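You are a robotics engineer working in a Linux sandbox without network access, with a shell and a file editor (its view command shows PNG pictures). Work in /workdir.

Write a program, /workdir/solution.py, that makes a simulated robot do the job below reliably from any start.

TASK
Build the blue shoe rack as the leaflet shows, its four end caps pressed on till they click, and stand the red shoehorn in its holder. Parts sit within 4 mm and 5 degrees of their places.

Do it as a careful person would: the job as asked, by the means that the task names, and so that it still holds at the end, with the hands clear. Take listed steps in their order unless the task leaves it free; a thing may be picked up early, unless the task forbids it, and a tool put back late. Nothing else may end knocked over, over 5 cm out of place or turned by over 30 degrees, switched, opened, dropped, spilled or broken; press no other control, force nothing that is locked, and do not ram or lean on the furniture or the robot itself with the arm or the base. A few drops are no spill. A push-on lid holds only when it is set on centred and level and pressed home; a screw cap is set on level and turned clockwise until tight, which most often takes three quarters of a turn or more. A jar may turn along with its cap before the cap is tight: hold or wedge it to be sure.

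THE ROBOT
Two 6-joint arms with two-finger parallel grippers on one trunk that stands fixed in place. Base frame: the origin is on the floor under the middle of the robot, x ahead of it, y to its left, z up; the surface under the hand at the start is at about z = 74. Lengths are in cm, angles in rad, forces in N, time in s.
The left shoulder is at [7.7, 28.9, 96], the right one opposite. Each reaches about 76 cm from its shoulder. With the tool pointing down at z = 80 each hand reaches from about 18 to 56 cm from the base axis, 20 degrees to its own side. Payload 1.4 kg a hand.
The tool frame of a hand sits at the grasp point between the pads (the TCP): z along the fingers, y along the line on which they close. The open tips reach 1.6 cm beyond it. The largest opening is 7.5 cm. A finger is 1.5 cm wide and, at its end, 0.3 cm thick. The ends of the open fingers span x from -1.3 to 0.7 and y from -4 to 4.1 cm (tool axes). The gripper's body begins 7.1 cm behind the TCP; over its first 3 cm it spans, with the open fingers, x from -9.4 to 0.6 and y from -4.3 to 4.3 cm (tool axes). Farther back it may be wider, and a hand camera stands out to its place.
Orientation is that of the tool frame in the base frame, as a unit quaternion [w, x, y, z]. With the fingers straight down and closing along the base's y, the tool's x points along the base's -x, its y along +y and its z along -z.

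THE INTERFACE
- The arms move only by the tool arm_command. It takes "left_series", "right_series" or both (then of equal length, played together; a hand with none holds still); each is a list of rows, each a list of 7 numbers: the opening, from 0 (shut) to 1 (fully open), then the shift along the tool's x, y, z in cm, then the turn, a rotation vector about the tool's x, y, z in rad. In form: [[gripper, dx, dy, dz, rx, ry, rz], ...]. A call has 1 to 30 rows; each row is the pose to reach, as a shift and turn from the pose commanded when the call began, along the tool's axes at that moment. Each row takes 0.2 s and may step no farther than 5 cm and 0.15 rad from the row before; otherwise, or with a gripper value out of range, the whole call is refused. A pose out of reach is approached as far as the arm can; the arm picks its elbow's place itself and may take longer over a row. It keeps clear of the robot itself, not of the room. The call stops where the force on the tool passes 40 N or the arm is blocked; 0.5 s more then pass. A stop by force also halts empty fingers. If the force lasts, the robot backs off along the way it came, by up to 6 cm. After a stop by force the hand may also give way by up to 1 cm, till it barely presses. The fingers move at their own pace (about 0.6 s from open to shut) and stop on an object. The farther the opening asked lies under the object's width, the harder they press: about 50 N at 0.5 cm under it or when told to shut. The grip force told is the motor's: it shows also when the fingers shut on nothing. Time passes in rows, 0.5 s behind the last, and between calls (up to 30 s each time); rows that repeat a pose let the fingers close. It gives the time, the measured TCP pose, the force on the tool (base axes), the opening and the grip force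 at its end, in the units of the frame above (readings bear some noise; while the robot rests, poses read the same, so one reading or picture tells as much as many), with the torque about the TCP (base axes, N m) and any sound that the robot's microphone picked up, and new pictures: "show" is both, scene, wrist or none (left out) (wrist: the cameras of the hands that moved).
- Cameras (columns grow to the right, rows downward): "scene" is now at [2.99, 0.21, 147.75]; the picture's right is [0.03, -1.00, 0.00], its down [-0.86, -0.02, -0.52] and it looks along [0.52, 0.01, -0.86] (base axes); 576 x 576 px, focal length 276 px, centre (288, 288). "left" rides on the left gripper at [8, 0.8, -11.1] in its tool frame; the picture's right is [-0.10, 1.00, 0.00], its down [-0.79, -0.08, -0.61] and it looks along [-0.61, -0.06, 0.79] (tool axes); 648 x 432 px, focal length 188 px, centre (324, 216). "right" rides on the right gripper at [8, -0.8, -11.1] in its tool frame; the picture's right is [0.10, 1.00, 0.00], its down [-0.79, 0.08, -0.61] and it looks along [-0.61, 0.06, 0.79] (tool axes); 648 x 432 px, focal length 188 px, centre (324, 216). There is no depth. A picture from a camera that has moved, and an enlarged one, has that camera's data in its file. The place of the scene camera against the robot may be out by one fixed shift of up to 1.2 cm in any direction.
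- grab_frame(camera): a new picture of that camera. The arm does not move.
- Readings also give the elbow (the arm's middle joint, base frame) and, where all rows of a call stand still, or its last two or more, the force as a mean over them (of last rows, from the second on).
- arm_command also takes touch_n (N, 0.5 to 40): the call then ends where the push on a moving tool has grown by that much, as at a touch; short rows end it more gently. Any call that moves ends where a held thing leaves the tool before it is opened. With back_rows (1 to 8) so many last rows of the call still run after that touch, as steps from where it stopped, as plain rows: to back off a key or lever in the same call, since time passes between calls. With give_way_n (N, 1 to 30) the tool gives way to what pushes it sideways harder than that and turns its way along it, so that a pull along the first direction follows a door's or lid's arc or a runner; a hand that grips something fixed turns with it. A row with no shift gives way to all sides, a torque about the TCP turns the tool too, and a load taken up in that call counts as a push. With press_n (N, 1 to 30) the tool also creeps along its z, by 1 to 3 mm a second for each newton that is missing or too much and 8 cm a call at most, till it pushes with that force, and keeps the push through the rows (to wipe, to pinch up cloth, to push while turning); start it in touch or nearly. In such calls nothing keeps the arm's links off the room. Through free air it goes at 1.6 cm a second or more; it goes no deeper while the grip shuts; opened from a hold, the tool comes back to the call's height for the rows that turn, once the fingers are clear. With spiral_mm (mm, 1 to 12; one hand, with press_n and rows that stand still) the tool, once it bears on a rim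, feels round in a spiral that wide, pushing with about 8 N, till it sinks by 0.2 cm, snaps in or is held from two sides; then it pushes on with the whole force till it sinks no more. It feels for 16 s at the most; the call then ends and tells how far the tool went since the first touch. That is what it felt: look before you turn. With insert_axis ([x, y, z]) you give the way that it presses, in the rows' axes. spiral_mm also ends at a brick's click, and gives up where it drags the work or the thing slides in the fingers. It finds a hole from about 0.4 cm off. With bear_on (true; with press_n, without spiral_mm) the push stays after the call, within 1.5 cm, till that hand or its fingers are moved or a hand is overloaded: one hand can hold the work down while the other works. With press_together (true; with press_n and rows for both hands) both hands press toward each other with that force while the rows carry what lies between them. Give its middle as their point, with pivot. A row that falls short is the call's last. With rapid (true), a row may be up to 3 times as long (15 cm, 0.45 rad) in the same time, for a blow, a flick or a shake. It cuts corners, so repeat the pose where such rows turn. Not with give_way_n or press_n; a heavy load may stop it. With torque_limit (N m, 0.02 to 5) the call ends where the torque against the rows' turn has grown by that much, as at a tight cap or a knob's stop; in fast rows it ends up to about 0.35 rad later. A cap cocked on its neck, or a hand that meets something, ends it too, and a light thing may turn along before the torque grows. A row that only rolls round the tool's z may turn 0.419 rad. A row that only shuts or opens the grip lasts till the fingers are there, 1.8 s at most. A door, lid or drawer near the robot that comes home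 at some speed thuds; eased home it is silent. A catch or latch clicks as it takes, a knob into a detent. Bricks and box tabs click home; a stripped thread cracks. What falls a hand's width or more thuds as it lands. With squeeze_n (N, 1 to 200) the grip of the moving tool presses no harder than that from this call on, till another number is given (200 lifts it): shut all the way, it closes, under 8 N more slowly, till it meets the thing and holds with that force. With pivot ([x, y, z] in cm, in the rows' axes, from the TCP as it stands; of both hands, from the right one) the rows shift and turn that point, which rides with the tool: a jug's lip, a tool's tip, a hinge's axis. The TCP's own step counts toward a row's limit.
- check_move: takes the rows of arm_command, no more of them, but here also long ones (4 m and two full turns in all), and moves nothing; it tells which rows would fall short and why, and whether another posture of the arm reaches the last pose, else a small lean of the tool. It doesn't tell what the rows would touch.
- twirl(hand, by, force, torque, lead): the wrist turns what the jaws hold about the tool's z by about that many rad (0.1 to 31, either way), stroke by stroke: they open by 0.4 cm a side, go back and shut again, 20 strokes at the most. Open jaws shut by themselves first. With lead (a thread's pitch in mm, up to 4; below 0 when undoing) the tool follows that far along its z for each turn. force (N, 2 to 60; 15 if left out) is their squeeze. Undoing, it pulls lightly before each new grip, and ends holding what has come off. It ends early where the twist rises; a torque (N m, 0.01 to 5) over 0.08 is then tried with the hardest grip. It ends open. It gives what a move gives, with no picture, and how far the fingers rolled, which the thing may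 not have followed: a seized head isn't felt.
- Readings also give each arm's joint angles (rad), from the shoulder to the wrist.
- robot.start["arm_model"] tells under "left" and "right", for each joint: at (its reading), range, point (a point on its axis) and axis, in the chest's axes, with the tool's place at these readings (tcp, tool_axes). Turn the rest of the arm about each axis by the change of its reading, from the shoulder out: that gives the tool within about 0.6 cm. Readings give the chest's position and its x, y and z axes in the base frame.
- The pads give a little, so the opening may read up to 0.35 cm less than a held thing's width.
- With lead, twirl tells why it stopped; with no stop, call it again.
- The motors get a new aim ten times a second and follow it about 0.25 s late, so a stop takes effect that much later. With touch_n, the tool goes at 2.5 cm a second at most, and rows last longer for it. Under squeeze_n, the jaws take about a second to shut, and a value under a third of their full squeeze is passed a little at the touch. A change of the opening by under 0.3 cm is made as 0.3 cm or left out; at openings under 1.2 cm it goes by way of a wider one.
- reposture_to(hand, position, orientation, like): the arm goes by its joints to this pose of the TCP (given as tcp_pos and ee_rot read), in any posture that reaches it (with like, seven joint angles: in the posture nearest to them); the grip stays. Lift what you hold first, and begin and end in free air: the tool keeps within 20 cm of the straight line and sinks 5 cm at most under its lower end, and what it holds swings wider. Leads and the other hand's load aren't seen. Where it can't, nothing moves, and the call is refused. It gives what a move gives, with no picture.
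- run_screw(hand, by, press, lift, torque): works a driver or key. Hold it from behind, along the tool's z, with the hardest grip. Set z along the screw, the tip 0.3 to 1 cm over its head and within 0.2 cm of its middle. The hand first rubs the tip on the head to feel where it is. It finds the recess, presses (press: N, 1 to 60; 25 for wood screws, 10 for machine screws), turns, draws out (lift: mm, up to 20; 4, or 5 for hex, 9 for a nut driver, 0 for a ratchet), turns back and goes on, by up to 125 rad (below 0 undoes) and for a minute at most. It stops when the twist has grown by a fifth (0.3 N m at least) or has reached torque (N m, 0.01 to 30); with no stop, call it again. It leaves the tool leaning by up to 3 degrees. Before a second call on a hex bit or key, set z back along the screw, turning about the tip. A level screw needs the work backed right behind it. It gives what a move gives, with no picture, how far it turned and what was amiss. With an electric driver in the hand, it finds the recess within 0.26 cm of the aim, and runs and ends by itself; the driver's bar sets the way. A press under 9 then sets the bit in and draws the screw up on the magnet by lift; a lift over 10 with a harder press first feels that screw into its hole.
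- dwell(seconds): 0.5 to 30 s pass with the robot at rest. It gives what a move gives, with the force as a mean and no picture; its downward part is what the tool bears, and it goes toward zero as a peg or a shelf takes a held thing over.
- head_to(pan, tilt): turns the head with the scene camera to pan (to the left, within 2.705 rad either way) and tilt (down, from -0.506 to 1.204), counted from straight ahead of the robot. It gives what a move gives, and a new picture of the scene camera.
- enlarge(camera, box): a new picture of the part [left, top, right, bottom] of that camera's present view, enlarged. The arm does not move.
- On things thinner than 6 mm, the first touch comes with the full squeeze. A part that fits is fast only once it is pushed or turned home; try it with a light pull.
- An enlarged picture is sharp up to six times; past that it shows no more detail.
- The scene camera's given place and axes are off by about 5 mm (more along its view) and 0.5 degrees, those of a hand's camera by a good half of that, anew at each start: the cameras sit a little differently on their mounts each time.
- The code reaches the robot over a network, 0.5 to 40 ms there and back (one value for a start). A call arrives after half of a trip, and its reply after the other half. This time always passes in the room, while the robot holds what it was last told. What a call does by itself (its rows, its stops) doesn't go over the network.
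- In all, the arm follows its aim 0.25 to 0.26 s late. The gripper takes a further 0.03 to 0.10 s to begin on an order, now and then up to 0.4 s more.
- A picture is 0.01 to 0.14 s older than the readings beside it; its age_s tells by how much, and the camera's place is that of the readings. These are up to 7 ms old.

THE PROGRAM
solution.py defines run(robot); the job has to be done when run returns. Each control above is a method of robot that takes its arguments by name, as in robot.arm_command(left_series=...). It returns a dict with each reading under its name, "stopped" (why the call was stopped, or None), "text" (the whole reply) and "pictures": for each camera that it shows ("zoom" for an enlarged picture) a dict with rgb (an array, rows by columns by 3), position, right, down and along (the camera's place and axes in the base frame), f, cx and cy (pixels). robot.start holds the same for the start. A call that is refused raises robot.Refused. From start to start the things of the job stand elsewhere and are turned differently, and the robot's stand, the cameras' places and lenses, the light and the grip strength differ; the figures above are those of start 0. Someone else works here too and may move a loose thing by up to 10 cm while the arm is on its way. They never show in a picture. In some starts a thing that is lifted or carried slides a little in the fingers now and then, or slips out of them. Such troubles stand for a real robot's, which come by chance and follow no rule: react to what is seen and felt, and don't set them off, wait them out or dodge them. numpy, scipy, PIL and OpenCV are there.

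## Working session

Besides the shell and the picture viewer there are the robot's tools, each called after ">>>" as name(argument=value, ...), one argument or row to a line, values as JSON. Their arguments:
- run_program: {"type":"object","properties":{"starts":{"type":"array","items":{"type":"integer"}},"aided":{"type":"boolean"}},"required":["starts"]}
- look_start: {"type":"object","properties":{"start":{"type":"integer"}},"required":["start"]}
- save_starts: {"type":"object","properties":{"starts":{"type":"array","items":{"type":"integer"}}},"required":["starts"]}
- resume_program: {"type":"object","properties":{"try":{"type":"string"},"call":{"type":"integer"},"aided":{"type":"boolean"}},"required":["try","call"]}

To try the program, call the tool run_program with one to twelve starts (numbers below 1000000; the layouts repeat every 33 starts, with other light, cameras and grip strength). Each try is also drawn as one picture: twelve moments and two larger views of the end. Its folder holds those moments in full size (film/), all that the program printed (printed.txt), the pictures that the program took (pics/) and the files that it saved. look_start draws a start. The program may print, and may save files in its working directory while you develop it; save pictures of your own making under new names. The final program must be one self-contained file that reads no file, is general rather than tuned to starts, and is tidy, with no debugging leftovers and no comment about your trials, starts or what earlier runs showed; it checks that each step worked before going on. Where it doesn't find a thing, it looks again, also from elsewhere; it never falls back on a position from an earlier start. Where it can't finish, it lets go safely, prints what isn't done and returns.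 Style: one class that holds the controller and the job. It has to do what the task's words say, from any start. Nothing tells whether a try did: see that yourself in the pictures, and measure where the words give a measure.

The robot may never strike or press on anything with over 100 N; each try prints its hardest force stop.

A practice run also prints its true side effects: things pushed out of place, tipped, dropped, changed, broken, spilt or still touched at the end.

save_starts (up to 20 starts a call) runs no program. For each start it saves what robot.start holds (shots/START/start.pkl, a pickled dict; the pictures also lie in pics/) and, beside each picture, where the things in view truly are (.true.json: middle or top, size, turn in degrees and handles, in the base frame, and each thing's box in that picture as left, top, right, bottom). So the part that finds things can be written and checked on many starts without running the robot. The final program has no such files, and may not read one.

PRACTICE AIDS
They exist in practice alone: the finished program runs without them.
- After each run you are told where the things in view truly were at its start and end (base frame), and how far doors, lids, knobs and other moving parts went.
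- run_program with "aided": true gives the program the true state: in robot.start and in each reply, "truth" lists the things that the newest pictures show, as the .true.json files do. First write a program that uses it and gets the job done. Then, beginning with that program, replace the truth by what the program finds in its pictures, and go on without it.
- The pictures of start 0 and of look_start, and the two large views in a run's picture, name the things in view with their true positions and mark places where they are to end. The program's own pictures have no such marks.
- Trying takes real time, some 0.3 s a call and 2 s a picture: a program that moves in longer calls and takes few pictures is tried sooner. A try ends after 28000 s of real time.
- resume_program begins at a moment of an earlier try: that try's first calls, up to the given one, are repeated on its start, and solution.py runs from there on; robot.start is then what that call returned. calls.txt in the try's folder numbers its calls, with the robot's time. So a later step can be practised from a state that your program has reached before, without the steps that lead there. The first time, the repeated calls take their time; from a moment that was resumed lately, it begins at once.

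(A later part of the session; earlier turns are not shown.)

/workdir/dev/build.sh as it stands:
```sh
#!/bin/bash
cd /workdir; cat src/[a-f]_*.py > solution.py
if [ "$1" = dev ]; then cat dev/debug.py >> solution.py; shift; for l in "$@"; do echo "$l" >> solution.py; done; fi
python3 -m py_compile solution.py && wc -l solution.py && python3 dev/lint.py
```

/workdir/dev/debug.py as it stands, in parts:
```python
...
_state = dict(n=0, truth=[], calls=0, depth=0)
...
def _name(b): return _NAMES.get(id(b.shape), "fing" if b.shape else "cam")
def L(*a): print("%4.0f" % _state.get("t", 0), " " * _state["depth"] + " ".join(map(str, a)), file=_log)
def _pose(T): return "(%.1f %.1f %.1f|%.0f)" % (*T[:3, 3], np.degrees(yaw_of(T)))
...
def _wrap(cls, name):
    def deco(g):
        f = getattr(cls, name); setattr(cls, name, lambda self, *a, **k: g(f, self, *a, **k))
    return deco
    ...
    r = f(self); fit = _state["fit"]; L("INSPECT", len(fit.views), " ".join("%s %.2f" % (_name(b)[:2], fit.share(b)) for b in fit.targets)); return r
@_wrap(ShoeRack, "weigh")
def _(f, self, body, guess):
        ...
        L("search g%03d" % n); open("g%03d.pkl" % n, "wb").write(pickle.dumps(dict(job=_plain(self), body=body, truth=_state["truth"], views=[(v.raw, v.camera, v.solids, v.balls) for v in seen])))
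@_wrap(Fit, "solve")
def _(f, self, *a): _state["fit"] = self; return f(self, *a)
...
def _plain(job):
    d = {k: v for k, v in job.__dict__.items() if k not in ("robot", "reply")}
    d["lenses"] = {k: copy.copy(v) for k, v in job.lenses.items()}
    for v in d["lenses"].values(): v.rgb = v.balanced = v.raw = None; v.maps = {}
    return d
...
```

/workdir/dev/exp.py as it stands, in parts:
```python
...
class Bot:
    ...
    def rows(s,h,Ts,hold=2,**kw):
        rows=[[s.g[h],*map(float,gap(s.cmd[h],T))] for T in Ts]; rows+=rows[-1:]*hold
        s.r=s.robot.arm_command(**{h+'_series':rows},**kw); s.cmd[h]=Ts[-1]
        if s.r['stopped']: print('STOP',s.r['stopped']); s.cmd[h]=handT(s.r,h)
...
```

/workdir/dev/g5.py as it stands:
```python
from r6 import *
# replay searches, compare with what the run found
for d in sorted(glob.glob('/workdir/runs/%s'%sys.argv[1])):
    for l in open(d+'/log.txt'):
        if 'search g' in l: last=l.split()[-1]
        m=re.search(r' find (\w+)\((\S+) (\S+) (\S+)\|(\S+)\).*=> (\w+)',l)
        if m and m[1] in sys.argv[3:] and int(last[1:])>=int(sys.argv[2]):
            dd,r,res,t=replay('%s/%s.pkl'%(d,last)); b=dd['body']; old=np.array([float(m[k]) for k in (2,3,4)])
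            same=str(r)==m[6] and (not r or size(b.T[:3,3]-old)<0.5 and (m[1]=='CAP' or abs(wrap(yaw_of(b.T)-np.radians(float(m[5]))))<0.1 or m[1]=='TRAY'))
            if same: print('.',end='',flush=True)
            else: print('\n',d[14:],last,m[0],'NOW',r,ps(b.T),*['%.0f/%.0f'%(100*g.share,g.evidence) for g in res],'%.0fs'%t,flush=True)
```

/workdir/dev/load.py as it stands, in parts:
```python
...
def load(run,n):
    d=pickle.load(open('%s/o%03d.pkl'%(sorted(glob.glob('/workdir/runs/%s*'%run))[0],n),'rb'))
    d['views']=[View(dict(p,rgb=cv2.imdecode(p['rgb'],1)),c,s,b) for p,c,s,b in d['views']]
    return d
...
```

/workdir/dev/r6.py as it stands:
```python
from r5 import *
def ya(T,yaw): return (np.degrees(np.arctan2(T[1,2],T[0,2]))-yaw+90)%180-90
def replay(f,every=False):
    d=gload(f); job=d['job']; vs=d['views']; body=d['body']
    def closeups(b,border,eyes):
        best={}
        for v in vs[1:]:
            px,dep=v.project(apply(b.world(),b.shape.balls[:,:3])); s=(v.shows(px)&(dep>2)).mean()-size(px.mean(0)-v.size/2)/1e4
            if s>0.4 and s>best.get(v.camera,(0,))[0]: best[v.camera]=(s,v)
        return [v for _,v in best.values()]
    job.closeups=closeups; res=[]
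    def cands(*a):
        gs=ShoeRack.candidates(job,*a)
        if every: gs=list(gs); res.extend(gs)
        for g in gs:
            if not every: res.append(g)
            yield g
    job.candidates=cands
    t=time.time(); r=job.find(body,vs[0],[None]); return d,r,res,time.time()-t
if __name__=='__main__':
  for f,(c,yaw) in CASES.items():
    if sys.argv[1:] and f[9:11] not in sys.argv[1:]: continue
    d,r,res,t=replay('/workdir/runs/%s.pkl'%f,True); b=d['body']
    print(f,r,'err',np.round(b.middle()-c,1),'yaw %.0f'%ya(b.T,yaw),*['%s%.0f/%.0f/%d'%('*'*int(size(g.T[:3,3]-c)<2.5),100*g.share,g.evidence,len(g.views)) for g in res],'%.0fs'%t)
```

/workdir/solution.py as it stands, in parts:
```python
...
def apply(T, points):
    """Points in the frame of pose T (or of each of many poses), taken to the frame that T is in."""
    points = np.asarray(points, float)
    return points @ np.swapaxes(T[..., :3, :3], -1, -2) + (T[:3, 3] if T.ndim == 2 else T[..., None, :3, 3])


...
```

>>> run_program(
  starts=[38,79,35,37,39,44,45,52,67,73],
  aided=true,
)

```text
start 38: the program ran to its end; ended at 29 s after 11 calls; force stops 0; side effects: none; picture: runs/026_start38/film.png
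truly, at the start (base frame, cm): blue rack foot middle [45.3, 4.0, 75.8], turned -164.0 degrees; steel rail middle [44.5, 46.5, 76.0], turned 16.0 degrees; steel rail middle [45.3, 43.5, 76.0], turned 16.0 degrees; steel rail middle [46.2, 40.6, 76.0], turned 16.0 degrees; steel rail middle [47.0, 37.6, 76.0], turned 16.0 degrees; steel rail middle [47.9, 34.6, 76.0], turned 16.0 degrees; steel rail middle [48.7, 31.6, 76.0], turned 16.0 degrees; steel rail middle [49.6, 28.6, 76.0], turned 16.0 degrees; steel rail middle [50.4, 25.7, 76.0], turned 16.0 degrees; grey rack post middle [47.3, -33.5, 84.1], turned -91.0 degrees; grey rack post middle [52.0, -33.6, 84.1], turned -91.0 degrees; grey rack post middle [56.7, -33.7, 84.1], turned -91.0 degrees; grey rack post middle [61.4, -33.8, 84.1], turned -91.0 degrees; blue side frame middle [41.4, -15.5, 75.3], turned 93.0 degrees; blue side frame middle [48.2, -20.1, 75.3], turned 92.0 degrees; red shoehorn middle [42.6, -33.9, 82.1], turned -91.0 degrees
truly, at the end (base frame, cm): blue rack foot middle [45.3, 4.0, 75.8], turned -164.0 degrees; steel rail middle [44.5, 46.5, 76.0], turned 16.0 degrees; steel rail middle [45.3, 43.5, 76.0], turned 16.0 degrees; steel rail middle [46.2, 40.6, 76.0], turned 16.0 degrees; steel rail middle [47.0, 37.6, 76.0], turned 16.0 degrees; steel rail middle [47.9, 34.6, 76.0], turned 16.0 degrees; steel rail middle [48.7, 31.6, 76.0], turned 16.0 degrees; steel rail middle [49.6, 28.6, 76.0], turned 16.0 degrees; steel rail middle [50.4, 25.7, 76.0], turned 16.0 degrees; grey rack post middle [47.3, -33.5, 84.1], turned -91.0 degrees; grey rack post middle [52.0, -33.6, 84.1], turned -91.0 degrees; grey rack post middle [56.7, -33.7, 84.1], turned -91.0 degrees; grey rack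 post middle [61.4, -33.8, 84.1], turned -91.0 degrees; blue side frame middle [41.4, -15.5, 75.3], turned 93.0 degrees; blue side frame middle [48.2, -20.1, 75.3], turned 92.0 degrees; red shoehorn middle [42.6, -33.9, 82.1], turned -91.0 degrees
 eyes):
                 ~~~~~~~~~~~~~~~^^^^^^^^^^^^^^^^^^
  File "solution.py", line 1415, in candidates
    guesses = list(self.guesses(body, place, view.camera.world()[:3, 3] - body.middle(), views, ground))
                   ~~~~~~~~~~~~^^^^^^^^^^^^^^^^^^^^^^^^^^^^^^^^^^^^^^^^^^^^^^^^^^^^^^^^^^^^^^^^^^^^^^^^
  File "solution.py", line 2053, in <lambda>
    f = getattr(cls, name); setattr(cls, name, lambda self, *a, **k: g(f, self, *a, **k))
                                                                     ~^^^^^^^^^^^^^^^^^^
TypeError: _() takes 5 positional arguments but 7 were given

start 79: the program ran to its end; ended at 28 s after 11 calls; force stops 0; side effects: none; picture: runs/026_start79/film.png
truly, at the start (base frame, cm): blue rack foot middle [49.7, 1.1, 75.8], turned -96.0 degrees; steel rail middle [49.6, 44.2, 76.0], turned 0.0 degrees; steel rail middle [49.6, 41.1, 76.0], turned 0.0 degrees; steel rail middle [49.6, 38.0, 76.0], turned 0.0 degrees; steel rail middle [49.6, 34.9, 76.0], turned 0.0 degrees; steel rail middle [49.5, 31.8, 76.0], turned 0.0 degrees; steel rail middle [49.5, 28.7, 76.0], turned 0.0 degrees; steel rail middle [49.5, 25.6, 76.0], turned 0.0 degrees; steel rail middle [49.5, 22.5, 76.0], turned 0.0 degrees; grey rack post middle [43.5, -30.6, 84.1], turned -93.0 degrees; grey rack post middle [48.2, -30.9, 84.1], turned -93.0 degrees; grey rack post middle [52.9, -31.2, 84.1], turned -93.0 degrees; grey rack post middle [57.6, -31.4, 84.1], turned -93.0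 degrees; blue side frame middle [54.2, -18.7, 75.3], turned -92.0 degrees; blue side frame middle [51.3, -23.3, 75.3], turned 91.0 degrees; red shoehorn middle [38.8, -30.8, 82.1], turned -93.0 degrees
truly, at the end (base frame, cm): blue rack foot middle [49.7, 1.1, 75.8], turned -96.0 degrees; steel rail middle [49.6, 44.2, 76.0], turned 0.0 degrees; steel rail middle [49.6, 41.1, 76.0], turned 0.0 degrees; steel rail middle [49.6, 38.0, 76.0], turned 0.0 degrees; steel rail middle [49.6, 34.9, 76.0], turned 0.0 degrees; steel rail middle [49.5, 31.8, 76.0], turned 0.0 degrees; steel rail middle [49.5, 28.7, 76.0], turned 0.0 degrees; steel rail middle [49.5, 25.6, 76.0], turned 0.0 degrees; steel rail middle [49.5, 22.5, 76.0], turned 0.0 degrees; grey rack post middle [43.5, -30.6, 84.1], turned -93.0 degrees; grey rack post middle [48.2, -30.9, 84.1], turned -93.0 degrees; grey rack post middle [52.9, -31.2, 84.1], turned -93.0 degrees; grey rack post middle [57.6, -31.4, 84.1], turned -93.0 degrees; blue side frame middle [54.2, -18.7, 75.3], turned -92.0 degrees; blue side frame middle [51.3, -23.3, 75.3], turned 91.0 degrees; red shoehorn middle [38.8, -30.8, 82.1], turned -93.0 degrees
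 eyes):
                 ~~~~~~~~~~~~~~~^^^^^^^^^^^^^^^^^^
  File "solution.py", line 1415, in candidates
    guesses = list(self.guesses(body, place, view.camera.world()[:3, 3] - body.middle(), views, ground))
                   ~~~~~~~~~~~~^^^^^^^^^^^^^^^^^^^^^^^^^^^^^^^^^^^^^^^^^^^^^^^^^^^^^^^^^^^^^^^^^^^^^^^^
  File "solution.py", line 2053, in <lambda>
    f = getattr(cls, name); setattr(cls, name, lambda self, *a, **k: g(f, self, *a, **k))
                                                                     ~^^^^^^^^^^^^^^^^^^
TypeError: _() takes 5 positional arguments but 7 were given

start 35: the program ran to its end; ended at 25 s after 11 calls; force stops 0; side effects: none; picture: runs/026_start35/film.png
truly, at the start (base frame, cm): blue rack foot middle [41.6, -4.2, 75.8], turned 99.0 degrees; steel rail middle [48.3, 41.2, 76.0], turned 3.0 degrees; steel rail middle [48.5, 38.1, 76.0], turned 3.0 degrees; steel rail middle [48.6, 35.0, 76.0], turned 3.0 degrees; steel rail middle [48.8, 31.9, 76.0], turned 3.0 degrees; steel rail middle [48.9, 28.9, 76.0], turned 3.0 degrees; steel rail middle [49.1, 25.8, 76.0], turned 3.0 degrees; steel rail middle [49.3, 22.7, 76.0], turned 3.0 degrees; steel rail middle [49.4, 19.6, 76.0], turned 3.0 degrees; grey rack post middle [46.2, -40.5, 84.1], turned -87.0 degrees; grey rack post middle [50.9, -40.3, 84.1], turned -87.0 degrees; grey rack post middle [55.6, -40.0, 84.1], turned -87.0 degrees; grey rack post middle [60.3, -39.8, 84.1], turned -87.0 degrees; blue side frame middle [60.0, -7.8, 75.3], turned -178.0 degrees; blue side frame middle [53.7, -23.6, 75.3], turned 93.0 degrees; red shoehorn middle [41.6, -41.2, 82.1], turned -87.0 degrees
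truly, at the end (base frame, cm): blue rack foot middle [41.6, -4.2, 75.8], turned 99.0 degrees; steel rail middle [48.3, 41.2, 76.0], turned 3.0 degrees; steel rail middle [48.5, 38.1, 76.0], turned 3.0 degrees; steel rail middle [48.6, 35.0, 76.0], turned 3.0 degrees; steel rail middle [48.8, 31.9, 76.0], turned 3.0 degrees; steel rail middle [48.9, 28.9, 76.0], turned 3.0 degrees; steel rail middle [49.1, 25.8, 76.0], turned 3.0 degrees; steel rail middle [49.3, 22.7, 76.0], turned 3.0 degrees; steel rail middle [49.4, 19.6, 76.0], turned 3.0 degrees; grey rack post middle [46.2, -40.5, 84.1], turned -87.0 degrees; grey rack post middle [50.9, -40.3, 84.1], turned -87.0 degrees; grey rack post middle [55.6, -40.0, 84.1], turned -87.0 degrees; grey rack post middle [60.3, -39.8, 84.1], turned -87.0 degrees; blue side frame middle [60.0, -7.8, 75.3], turned -178.0 degrees; blue side frame middle [53.7, -23.6, 75.3], turned 93.0 degrees; red shoehorn middle [41.6, -41.2, 82.1], turned -87.0 degrees
 eyes):
                 ~~~~~~~~~~~~~~~^^^^^^^^^^^^^^^^^^
  File "solution.py", line 1415, in candidates
    guesses = list(self.guesses(body, place, view.camera.world()[:3, 3] - body.middle(), views, ground))
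                   ~~~~~~~~~~~~^^^^^^^^^^^^^^^^^^^^^^^^^^^^^^^^^^^^^^^^^^^^^^^^^^^^^^^^^^^^^^^^^^^^^^^^
  File "solution.py", line 2053, in <lambda>
    f = getattr(cls, name); setattr(cls, name, lambda self, *a, **k: g(f, self, *a, **k))
                                                                     ~^^^^^^^^^^^^^^^^^^
TypeError: _() takes 5 positional arguments but 7 were given

start 37: the program ran to its end; ended at 27 s after 11 calls; force stops 0; side effects: none; picture: runs/026_start37/film.png
truly, at the start (base frame, cm): blue rack foot middle [42.8, 6.9, 75.8], turned -95.0 degrees; steel rail middle [43.7, 51.1, 76.0], turned 10.0 degrees; steel rail middle [44.2, 48.1, 76.0], turned 10.0 degrees; steel rail middle [44.7, 45.0, 76.0], turned 10.0 degrees; steel rail middle [45.3, 41.9, 76.0], turned 10.0 degrees; steel rail middle [45.8, 38.9, 76.0], turned 10.0 degrees; steel rail middle [46.3, 35.8, 76.0], turned 10.0 degrees; steel rail middle [46.9, 32.8, 76.0], turned 10.0 degrees; steel rail middle [47.4, 29.7, 76.0], turned 10.0 degrees; grey rack post middle [50.4, -25.6, 84.1], turned -81.0 degrees; grey rack post middle [55.1, -24.9, 84.1], turned -81.0 degrees; grey rack post middle [59.7, -24.2, 84.1], turned -81.0 degrees; grey rack post middle [64.4, -23.5, 84.1], turned -81.0 degrees; blue side frame middle [61.5, -39.2, 75.3], turned -76.0 degrees; blue side frame middle [56.1, -16.7, 75.3], turned 95.0 degrees; red shoehorn middle [45.9, -26.8, 82.1], turned -81.0 degrees
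truly, at the end (base frame, cm): blue rack foot middle [42.8, 6.9, 75.8], turned -95.0 degrees; steel rail middle [43.7, 51.1, 76.0], turned 10.0 degrees; steel rail middle [44.2, 48.1, 76.0], turned 10.0 degrees; steel rail middle [44.7, 45.0, 76.0], turned 10.0 degrees; steel rail middle [45.3, 41.9, 76.0], turned 10.0 degrees; steel rail middle [45.8, 38.9, 76.0], turned 10.0 degrees; steel rail middle [46.3, 35.8, 76.0], turned 10.0 degrees; steel rail middle [46.9, 32.8, 76.0], turned 10.0 degrees; steel rail middle [47.4, 29.7, 76.0], turned 10.0 degrees; grey rack post middle [50.4, -25.6, 84.1], turned -81.0 degrees; grey rack post middle [55.1, -24.9, 84.1], turned -81.0 degrees; grey rack post middle [59.7, -24.2, 84.1], turned -81.0 degrees; grey rack post middle [64.4, -23.5, 84.1], turned -81.0 degrees; blue side frame middle [61.5, -39.2, 75.3], turned -76.0 degrees; blue side frame middle [56.1, -16.7, 75.3], turned 95.0 degrees; red shoehorn middle [45.9, -26.8, 82.1], turned -81.0 degrees
 eyes):
                 ~~~~~~~~~~~~~~~^^^^^^^^^^^^^^^^^^
  File "solution.py", line 1415, in candidates
    guesses = list(self.guesses(body, place, view.camera.world()[:3, 3] - body.middle(), views, ground))
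                   ~~~~~~~~~~~~^^^^^^^^^^^^^^^^^^^^^^^^^^^^^^^^^^^^^^^^^^^^^^^^^^^^^^^^^^^^^^^^^^^^^^^^
  File "solution.py", line 2053, in <lambda>
    f = getattr(cls, name); setattr(cls, name, lambda self, *a, **k: g(f, self, *a, **k))
                                                                     ~^^^^^^^^^^^^^^^^^^
TypeError: _() takes 5 positional arguments but 7 were given

start 39: the program ran to its end; ended at 28 s after 11 calls; force stops 0; side effects: none; picture: runs/026_start39/film.png
truly, at the start (base frame, cm): blue rack foot middle [50.9, 3.0, 75.8], turned -102.0 degrees; steel rail middle [46.7, 48.0, 76.0], turned -6.0 degrees; steel rail middle [46.3, 45.0, 76.0], turned -6.0 degrees; steel rail middle [46.0, 41.9, 76.0], turned -6.0 degrees; steel rail middle [45.7, 38.8, 76.0], turned -6.0 degrees; steel rail middle [45.3, 35.7, 76.0], turned -6.0 degrees; steel rail middle [45.0, 32.6, 76.0], turned -6.0 degrees; steel rail middle [44.7, 29.5, 76.0], turned -6.0 degrees; steel rail middle [44.4, 26.5, 76.0], turned -6.0 degrees; grey rack post middle [37.3, -32.6, 84.1], turned -93.0 degrees; grey rack post middle [42.0, -32.9, 84.1], turned -93.0 degrees; grey rack post middle [46.7, -33.1, 84.1], turned -93.0 degrees; grey rack post middle [51.4, -33.4, 84.1], turned -93.0 degrees; blue side frame middle [33.3, -6.4, 75.3], turned -180.0 degrees; blue side frame middle [53.5, -23.1, 75.3], turned 102.0 degrees; red shoehorn middle [32.6, -32.8, 82.1], turned -93.0 degrees
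truly, at the end (base frame, cm): blue rack foot middle [50.9, 3.0, 75.8], turned -102.0 degrees; steel rail middle [46.7, 48.0, 76.0], turned -6.0 degrees; steel rail middle [46.3, 45.0, 76.0], turned -6.0 degrees; steel rail middle [46.0, 41.9, 76.0], turned -6.0 degrees; steel rail middle [45.7, 38.8, 76.0], turned -6.0 degrees; steel rail middle [45.3, 35.7, 76.0], turned -6.0 degrees; steel rail middle [45.0, 32.6, 76.0], turned -6.0 degrees; steel rail middle [44.7, 29.5, 76.0], turned -6.0 degrees; steel rail middle [44.4, 26.5, 76.0], turned -6.0 degrees; grey rack post middle [37.3, -32.6, 84.1], turned -93.0 degrees; grey rack post middle [42.0, -32.9, 84.1], turned -93.0 degrees; grey rack post middle [46.7, -33.1, 84.1], turned -93.0 degrees; grey rack post middle [51.4, -33.4, 84.1], turned -93.0 degrees; blue side frame middle [33.3, -6.4, 75.3], turned -180.0 degrees; blue side frame middle [53.5, -23.1, 75.3], turned 102.0 degrees; red shoehorn middle [32.6, -32.8, 82.1], turned -93.0 degrees
 eyes):
                 ~~~~~~~~~~~~~~~^^^^^^^^^^^^^^^^^^
  File "solution.py", line 1415, in candidates
    guesses = list(self.guesses(body, place, view.camera.world()[:3, 3] - body.middle(), views, ground))
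                   ~~~~~~~~~~~~^^^^^^^^^^^^^^^^^^^^^^^^^^^^^^^^^^^^^^^^^^^^^^^^^^^^^^^^^^^^^^^^^^^^^^^^
  File "solution.py", line 2053, in <lambda>
    f = getattr(cls, name); setattr(cls, name, lambda self, *a, **k: g(f, self, *a, **k))
                                                                     ~^^^^^^^^^^^^^^^^^^
TypeError: _() takes 5 positional arguments but 7 were given

start 44: the program ran to its end; ended at 28 s after 11 calls; force stops 0; side effects: none; picture: runs/026_start44/film.png
truly, at the start (base frame, cm): blue rack foot middle [52.6, -2.8, 75.8], turned 94.0 degrees; steel rail middle [44.3, 40.2, 76.0], turned -12.0 degrees; steel rail middle [43.7, 37.2, 76.0], turned -12.0 degrees; steel rail middle [43.0, 34.2, 76.0], turned -12.0 degrees; steel rail middle [42.4, 31.1, 76.0], turned -12.0 degrees; steel rail middle [41.8, 28.1, 76.0], turned -12.0 degrees; steel rail middle [41.1, 25.1, 76.0], turned -12.0 degrees; steel rail middle [40.5, 22.0, 76.0], turned -12.0 degrees; steel rail middle [39.9, 19.0, 76.0], turned -12.0 degrees; grey rack post middle [50.6, -31.0, 84.1], turned -85.0 degrees; grey rack post middle [55.3, -30.6, 84.1], turned -85.0 degrees; grey rack post middle [60.0, -30.2, 84.1], turned -85.0 degrees; grey rack post middle [64.7, -29.9, 84.1], turned -85.0 degrees; blue side frame middle [76.4, -32.0, 75.3], turned -173.0 degrees; blue side frame middle [50.8, -23.1, 75.3], turned 98.0 degrees; red shoehorn middle [46.0, -31.9, 82.1], turned -85.0 degrees
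truly, at the end (base frame, cm): blue rack foot middle [52.6, -2.8, 75.8], turned 94.0 degrees; steel rail middle [44.3, 40.2, 76.0], turned -12.0 degrees; steel rail middle [43.7, 37.2, 76.0], turned -12.0 degrees; steel rail middle [43.0, 34.2, 76.0], turned -12.0 degrees; steel rail middle [42.4, 31.1, 76.0], turned -12.0 degrees; steel rail middle [41.8, 28.1, 76.0], turned -12.0 degrees; steel rail middle [41.1, 25.1, 76.0], turned -12.0 degrees; steel rail middle [40.5, 22.0, 76.0], turned -12.0 degrees; steel rail middle [39.9, 19.0, 76.0], turned -12.0 degrees; grey rack post middle [50.6, -31.0, 84.1], turned -85.0 degrees; grey rack post middle [55.3, -30.6, 84.1], turned -85.0 degrees; grey rack post middle [60.0, -30.2, 84.1], turned -85.0 degrees; grey rack post middle [64.7, -29.9, 84.1], turned -85.0 degrees; blue side frame middle [76.4, -32.0, 75.3], turned -173.0 degrees; blue side frame middle [50.8, -23.1, 75.3], turned 98.0 degrees; red shoehorn middle [46.0, -31.9, 82.1], turned -85.0 degrees
 eyes):
                 ~~~~~~~~~~~~~~~^^^^^^^^^^^^^^^^^^
  File "solution.py", line 1415, in candidates
    guesses = list(self.guesses(body, place, view.camera.world()[:3, 3] - body.middle(), views, ground))
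                   ~~~~~~~~~~~~^^^^^^^^^^^^^^^^^^^^^^^^^^^^^^^^^^^^^^^^^^^^^^^^^^^^^^^^^^^^^^^^^^^^^^^^
  File "solution.py", line 2053, in <lambda>
    f = getattr(cls, name); setattr(cls, name, lambda self, *a, **k: g(f, self, *a, **k))
                                                                     ~^^^^^^^^^^^^^^^^^^
TypeError: _() takes 5 positional arguments but 7 were given

start 45: the program ran to its end; ended at 28 s after 11 calls; force stops 0; side effects: none; picture: runs/026_start45/film.png
truly, at the start (base frame, cm): blue rack foot middle [38.7, 7.6, 75.8], turned -9.0 degrees; steel rail middle [43.1, 49.7, 76.0], turned 6.0 degrees; steel rail middle [43.4, 46.7, 76.0], turned 6.0 degrees; steel rail middle [43.7, 43.6, 76.0], turned 6.0 degrees; steel rail middle [44.1, 40.5, 76.0], turned 6.0 degrees; steel rail middle [44.4, 37.4, 76.0], turned 6.0 degrees; steel rail middle [44.7, 34.3, 76.0], turned 6.0 degrees; steel rail middle [45.1, 31.2, 76.0], turned 6.0 degrees; steel rail middle [45.4, 28.2, 76.0], turned 6.0 degrees; grey rack post middle [49.3, -30.3, 84.1], turned -82.0 degrees; grey rack post middle [54.0, -29.6, 84.1], turned -82.0 degrees; grey rack post middle [58.6, -28.9, 84.1], turned -82.0 degrees; grey rack post middle [63.3, -28.2, 84.1], turned -82.0 degrees; blue side frame middle [54.7, -13.8, 75.3], turned -89.0 degrees; blue side frame middle [31.5, -23.7, 75.3], turned 19.0 degrees; red shoehorn middle [44.8, -31.4, 82.1], turned -82.0 degrees
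truly, at the end (base frame, cm): blue rack foot middle [38.7, 7.6, 75.8], turned -9.0 degrees; steel rail middle [43.1, 49.7, 76.0], turned 6.0 degrees; steel rail middle [43.4, 46.7, 76.0], turned 6.0 degrees; steel rail middle [43.7, 43.6, 76.0], turned 6.0 degrees; steel rail middle [44.1, 40.5, 76.0], turned 6.0 degrees; steel rail middle [44.4, 37.4, 76.0], turned 6.0 degrees; steel rail middle [44.7, 34.3, 76.0], turned 6.0 degrees; steel rail middle [45.1, 31.2, 76.0], turned 6.0 degrees; steel rail middle [45.4, 28.2, 76.0], turned 6.0 degrees; grey rack post middle [49.3, -30.3, 84.1], turned -82.0 degrees; grey rack post middle [54.0, -29.6, 84.1], turned -82.0 degrees; grey rack post middle [58.6, -28.9, 84.1], turned -82.0 degrees; grey rack post middle [63.3, -28.2, 84.1], turned -82.0 degrees; blue side frame middle [54.7, -13.8, 75.3], turned -89.0 degrees; blue side frame middle [31.5, -23.7, 75.3], turned 19.0 degrees; red shoehorn middle [44.8, -31.4, 82.1], turned -82.0 degrees
 eyes):
                 ~~~~~~~~~~~~~~~^^^^^^^^^^^^^^^^^^
  File "solution.py", line 1415, in candidates
    guesses = list(self.guesses(body, place, view.camera.world()[:3, 3] - body.middle(), views, ground))
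                   ~~~~~~~~~~~~^^^^^^^^^^^^^^^^^^^^^^^^^^^^^^^^^^^^^^^^^^^^^^^^^^^^^^^^^^^^^^^^^^^^^^^^
  File "solution.py", line 2053, in <lambda>
    f = getattr(cls, name); setattr(cls, name, lambda self, *a, **k: g(f, self, *a, **k))
                                                                     ~^^^^^^^^^^^^^^^^^^
TypeError: _() takes 5 positional arguments but 7 were given

start 52: the program ran to its end; ended at 25 s after 11 calls; force stops 0; side effects: none; picture: runs/026_start52/film.png
truly, at the start (base frame, cm): blue rack foot middle [47.5, 1.7, 75.8], turned 10.0 degrees; steel rail middle [47.5, 45.1, 76.0], turned 5.0 degrees; steel rail middle [47.8, 42.0, 76.0], turned 5.0 degrees; steel rail middle [48.0, 38.9, 76.0], turned 5.0 degrees; steel rail middle [48.3, 35.8, 76.0], turned 5.0 degrees; steel rail middle [48.6, 32.8, 76.0], turned 5.0 degrees; steel rail middle [48.8, 29.7, 76.0], turned 5.0 degrees; steel rail middle [49.1, 26.6, 76.0], turned 5.0 degrees; steel rail middle [49.4, 23.5, 76.0], turned 5.0 degrees; grey rack post middle [45.7, -32.6, 84.1], turned -85.0 degrees; grey rack post middle [50.4, -32.2, 84.1], turned -85.0 degrees; grey rack post middle [55.1, -31.8, 84.1], turned -85.0 degrees; grey rack post middle [59.8, -31.4, 84.1], turned -85.0 degrees; blue side frame middle [60.2, -17.9, 75.3], turned -102.0 degrees; blue side frame middle [53.2, -26.7, 75.3], turned 95.0 degrees; red shoehorn middle [41.1, -33.5, 82.1], turned -85.0 degrees
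truly, at the end (base frame, cm): blue rack foot middle [47.5, 1.7, 75.8], turned 10.0 degrees; steel rail middle [47.5, 45.1, 76.0], turned 5.0 degrees; steel rail middle [47.8, 42.0, 76.0], turned 5.0 degrees; steel rail middle [48.0, 38.9, 76.0], turned 5.0 degrees; steel rail middle [48.3, 35.8, 76.0], turned 5.0 degrees; steel rail middle [48.6, 32.8, 76.0], turned 5.0 degrees; steel rail middle [48.8, 29.7, 76.0], turned 5.0 degrees; steel rail middle [49.1, 26.6, 76.0], turned 5.0 degrees; steel rail middle [49.4, 23.5, 76.0], turned 5.0 degrees; grey rack post middle [45.7, -32.6, 84.1], turned -85.0 degrees; grey rack post middle [50.4, -32.2, 84.1], turned -85.0 degrees; grey rack post middle [55.1, -31.8, 84.1], turned -85.0 degrees; grey rack post middle [59.8, -31.4, 84.1], turned -85.0 degrees; blue side frame middle [60.2, -17.9, 75.3], turned -102.0 degrees; blue side frame middle [53.2, -26.7, 75.3], turned 95.0 degrees; red shoehorn middle [41.1, -33.5, 82.1], turned -85.0 degrees
 eyes):
                 ~~~~~~~~~~~~~~~^^^^^^^^^^^^^^^^^^
  File "solution.py", line 1415, in candidates
    guesses = list(self.guesses(body, place, view.camera.world()[:3, 3] - body.middle(), views, ground))
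                   ~~~~~~~~~~~~^^^^^^^^^^^^^^^^^^^^^^^^^^^^^^^^^^^^^^^^^^^^^^^^^^^^^^^^^^^^^^^^^^^^^^^^
  File "solution.py", line 2053, in <lambda>
    f = getattr(cls, name); setattr(cls, name, lambda self, *a, **k: g(f, self, *a, **k))
                                                                     ~^^^^^^^^^^^^^^^^^^
TypeError: _() takes 5 positional arguments but 7 were given

start 67: the program ran to its end; ended at 23 s after 11 calls; force stops 0; side effects: none; picture: runs/026_start67/film.png
truly, at the start (base frame, cm): blue rack foot middle [56.3, -7.3, 75.8], turned -89.0 degrees; steel rail middle [55.6, 38.1, 76.0], turned -8.0 degrees; steel rail middle [55.2, 35.0, 76.0], turned -8.0 degrees; steel rail middle [54.8, 31.9, 76.0], turned -8.0 degrees; steel rail middle [54.3, 28.9, 76.0], turned -8.0 degrees; steel rail middle [53.9, 25.8, 76.0], turned -8.0 degrees; steel rail middle [53.5, 22.7, 76.0], turned -8.0 degrees; steel rail middle [53.1, 19.7, 76.0], turned -8.0 degrees; steel rail middle [52.7, 16.6, 76.0], turned -8.0 degrees; grey rack post middle [48.9, -45.2, 84.1], turned -93.0 degrees; grey rack post middle [53.6, -45.5, 84.1], turned -93.0 degrees; grey rack post middle [58.2, -45.7, 84.1], turned -93.0 degrees; grey rack post middle [62.9, -46.0, 84.1], turned -93.0 degrees; blue side frame middle [52.7, -27.0, 75.3], turned -94.0 degrees; blue side frame middle [28.1, -19.7, 75.3], turned -10.0 degrees; red shoehorn middle [44.1, -45.5, 82.1], turned -93.0 degrees
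truly, at the end (base frame, cm): blue rack foot middle [56.3, -7.3, 75.8], turned -89.0 degrees; steel rail middle [55.6, 38.1, 76.0], turned -8.0 degrees; steel rail middle [55.2, 35.0, 76.0], turned -8.0 degrees; steel rail middle [54.8, 31.9, 76.0], turned -8.0 degrees; steel rail middle [54.3, 28.9, 76.0], turned -8.0 degrees; steel rail middle [53.9, 25.8, 76.0], turned -8.0 degrees; steel rail middle [53.5, 22.7, 76.0], turned -8.0 degrees; steel rail middle [53.1, 19.7, 76.0], turned -8.0 degrees; steel rail middle [52.7, 16.6, 76.0], turned -8.0 degrees; grey rack post middle [48.9, -45.2, 84.1], turned -93.0 degrees; grey rack post middle [53.6, -45.5, 84.1], turned -93.0 degrees; grey rack post middle [58.2, -45.7, 84.1], turned -93.0 degrees; grey rack post middle [62.9, -46.0, 84.1], turned -93.0 degrees; blue side frame middle [52.7, -27.0, 75.3], turned -94.0 degrees; blue side frame middle [28.1, -19.7, 75.3], turned -10.0 degrees; red shoehorn middle [44.1, -45.5, 82.1], turned -93.0 degrees
 eyes):
                 ~~~~~~~~~~~~~~~^^^^^^^^^^^^^^^^^^
  File "solution.py", line 1415, in candidates
    guesses = list(self.guesses(body, place, view.camera.world()[:3, 3] - body.middle(), views, ground))
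                   ~~~~~~~~~~~~^^^^^^^^^^^^^^^^^^^^^^^^^^^^^^^^^^^^^^^^^^^^^^^^^^^^^^^^^^^^^^^^^^^^^^^^
  File "solution.py", line 2053, in <lambda>
    f = getattr(cls, name); setattr(cls, name, lambda self, *a, **k: g(f, self, *a, **k))
                                                                     ~^^^^^^^^^^^^^^^^^^
TypeError: _() takes 5 positional arguments but 7 were given

start 73: the program ran to its end; ended at 28 s after 11 calls; force stops 0; side effects: none; picture: runs/026_start73/film.png
truly, at the start (base frame, cm): blue rack foot middle [43.8, 2.2, 75.8], turned -25.0 degrees; steel rail middle [53.0, 46.6, 76.0], turned 3.0 degrees; steel rail middle [53.1, 43.5, 76.0], turned 3.0 degrees; steel rail middle [53.3, 40.4, 76.0], turned 3.0 degrees; steel rail middle [53.5, 37.3, 76.0], turned 3.0 degrees; steel rail middle [53.6, 34.2, 76.0], turned 3.0 degrees; steel rail middle [53.8, 31.1, 76.0], turned 3.0 degrees; steel rail middle [53.9, 28.0, 76.0], turned 3.0 degrees; steel rail middle [54.1, 24.9, 76.0], turned 3.0 degrees; grey rack post middle [43.1, -31.1, 84.1], turned -93.0 degrees; grey rack post middle [47.8, -31.3, 84.1], turned -93.0 degrees; grey rack post middle [52.5, -31.5, 84.1], turned -93.0 degrees; grey rack post middle [57.2, -31.7, 84.1], turned -93.0 degrees; blue side frame middle [65.5, -29.5, 75.3], turned 166.0 degrees; blue side frame middle [35.5, -24.7, 75.3], turned 87.0 degrees; red shoehorn middle [38.4, -31.3, 82.1], turned -93.0 degrees
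truly, at the end (base frame, cm): blue rack foot middle [43.8, 2.2, 75.8], turned -25.0 degrees; steel rail middle [53.0, 46.6, 76.0], turned 3.0 degrees; steel rail middle [53.1, 43.5, 76.0], turned 3.0 degrees; steel rail middle [53.3, 40.4, 76.0], turned 3.0 degrees; steel rail middle [53.5, 37.3, 76.0], turned 3.0 degrees; steel rail middle [53.6, 34.2, 76.0], turned 3.0 degrees; steel rail middle [53.8, 31.1, 76.0], turned 3.0 degrees; steel rail middle [53.9, 28.0, 76.0], turned 3.0 degrees; steel rail middle [54.1, 24.9, 76.0], turned 3.0 degrees; grey rack post middle [43.1, -31.1, 84.1], turned -93.0 degrees; grey rack post middle [47.8, -31.3, 84.1], turned -93.0 degrees; grey rack post middle [52.5, -31.5, 84.1], turned -93.0 degrees; grey rack post middle [57.2, -31.7, 84.1], turned -93.0 degrees; blue side frame middle [65.5, -29.5, 75.3], turned 166.0 degrees; blue side frame middle [35.5, -24.7, 75.3], turned 87.0 degrees; red shoehorn middle [38.4, -31.3, 82.1], turned -93.0 degrees
 eyes):
                 ~~~~~~~~~~~~~~~^^^^^^^^^^^^^^^^^^
  File "solution.py", line 1415, in candidates
    guesses = list(self.guesses(body, place, view.camera.world()[:3, 3] - body.middle(), views, ground))
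                   ~~~~~~~~~~~~^^^^^^^^^^^^^^^^^^^^^^^^^^^^^^^^^^^^^^^^^^^^^^^^^^^^^^^^^^^^^^^^^^^^^^^^
  File "solution.py", line 2053, in <lambda>
    f = getattr(cls, name); setattr(cls, name, lambda self, *a, **k: g(f, self, *a, **k))
                                                                     ~^^^^^^^^^^^^^^^^^^
TypeError: _() takes 5 positional arguments but 7 were given
```

```bash
cd /workdir/dev && python3 - <<'E'
s=open('debug.py').read()
i=s.index('@_wrap(ShoeRack, "weigh")'); j=s.index('@_wrap(Fit, "solve")')
s=s[:i]+'''@_wrap(ShoeRack, "candidates")
def _(f, self, body, view, eyes):
    _state["g"] = _state.get("g", 0) + 1; n = _state["g"]; seen = [view]
    try:
        for g in f(self, body, view, eyes):
            seen += [v for v in g.views if v not in seen]
            L("guesses", _name(body), _pose(g.T), len(g.views), "%.0f/%.0f" % (100 * g.share, g.evidence)); yield g
    finally:
        L("search g%03d" % n); open("g%03d.pkl" % n, "wb").write(pickle.dumps(dict(job=_plain(self), body=body, truth=_state["truth"], views=[(v.raw, v.camera, v.solids, v.balls) for v in seen])))
'''+s[j:]
s=s.replace("v.rgb = v.balanced = v.raw = None","v.rgb = v.balanced = v.raw = v.left_out = None")
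open('debug.py','w').write(s)
E
cat > smoke.py <<'E'
# runs the built solution against a dummy robot that replays one start's pictures: catches crashes early
import pickle,os,sys,glob,runpy,numpy as np,cv2
from scipy.spatial.transform import Rotation as R
os.makedirs('/tmp/smoke',exist_ok=True); os.chdir('/tmp/smoke')
class Robot:
    class Refused(Exception): pass
    def __init__(s): s.start=pickle.load(open(sorted(glob.glob('/workdir/shots/*/start.pkl'))[0],'rb')); s.r=dict(s.start,text='',stopped=None); s.n=0
    def head_to(s,**k): return s.r
    def grab_frame(s,camera): return s.r
    def enlarge(s,camera,box):
        p=s.start['pictures'][camera]; l,t,r,b=map(int,box); H,W=p['rgb'].shape[:2]; k=W/(r-l)
        return dict(s.r,pictures=dict(zoom=dict(p,rgb=cv2.resize(p['rgb'][t:b,l:r],(W,H),interpolation=cv2.INTER_CUBIC),f=p['f']*k,cx=(p['cx']-l)*k,cy=(p['cy']-t)*k)))
    def arm_command(s,**k):
        s.n+=1
        if s.n>int(sys.argv[1]): raise s.Refused('enough')
        (n,rows),=k.items(); h=n.split('_')[0]; row=rows[-1]; q=s.r[h+'_ee_rot']; A=R.from_quat([*q[1:],q[0]])
        s.r=dict(s.r); s.r[h+'_tcp_pos']=list(s.r[h+'_tcp_pos']+A.apply(row[1:4])); q=(A*R.from_rotvec(row[4:])).as_quat(); s.r[h+'_ee_rot']=[q[3],*q[:3]]; s.r[h+'_gripper_width']=max(7.5*row[0],2.5)
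        return s.r
runpy.run_path('/workdir/solution.py')['run'](Robot())
E
cd /workdir; dev/build.sh dev 'DROPS={("rail",2):(3,10),("side frame",1):(3,10),("rail",7):(3,10)}'; time timeout 500 python3 dev/smoke.py 25 2>&1 | tail -5; grep -E "find|pick|shift" /tmp/smoke/log.txt | head -14
```

```text
2191 solution.py
unused: [] long lines: []
Setback: the foot, the rails or the posts are not to be seen
Setback: the foot, the rails or the posts are not to be seen
Stopped because enough. Not done: lower rails, posts, side frames, end caps, upper rails, shoehorn.
   0   find FOOT(0.0 0.0 0.0|0)   => False
   0   find TRAY(41.3 30.9 74.0|173)   => True
   0   find STAND(0.0 0.0 0.0|0)   => False
   0   find FOOT(0.0 0.0 0.0|0)   => False
   0   find STAND(0.0 0.0 0.0|0)   => False
   0   find FOOT(0.0 0.0 0.0|0)   => False
   0   find STAND(0.0 0.0 0.0|0)   => False
   0   find FOOT(0.0 0.0 0.0|0)   => False
   0   find STAND(0.0 0.0 0.0|0)   => False
   0   find FOOT(0.0 0.0 0.0|0)   => False
   0   find STAND(0.0 0.0 0.0|0)   => False
   0   find FOOT(0.0 0.0 0.0|0)   => False
   0   find STAND(0.0 0.0 0.0|0)   => False
   0   find FOOT(0.0 0.0 0.0|0)   => False
real	3m14.967s
user	5m55.557s
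sys	0m2.884s
```

```bash
cd /workdir/dev && export OMP_NUM_THREADS=1 OPENBLAS_NUM_THREADS=1; (timeout 500 python3 g5.py '025_start[3]*' 0 FRAME FOOT CAP TRAY STAND > /tmp/a.txt & timeout 500 python3 g5.py '025_start[4]*' 0 FRAME FOOT CAP TRAY STAND; wait; cat /tmp/a.txt)
```

```text
..............................................................................................................
```

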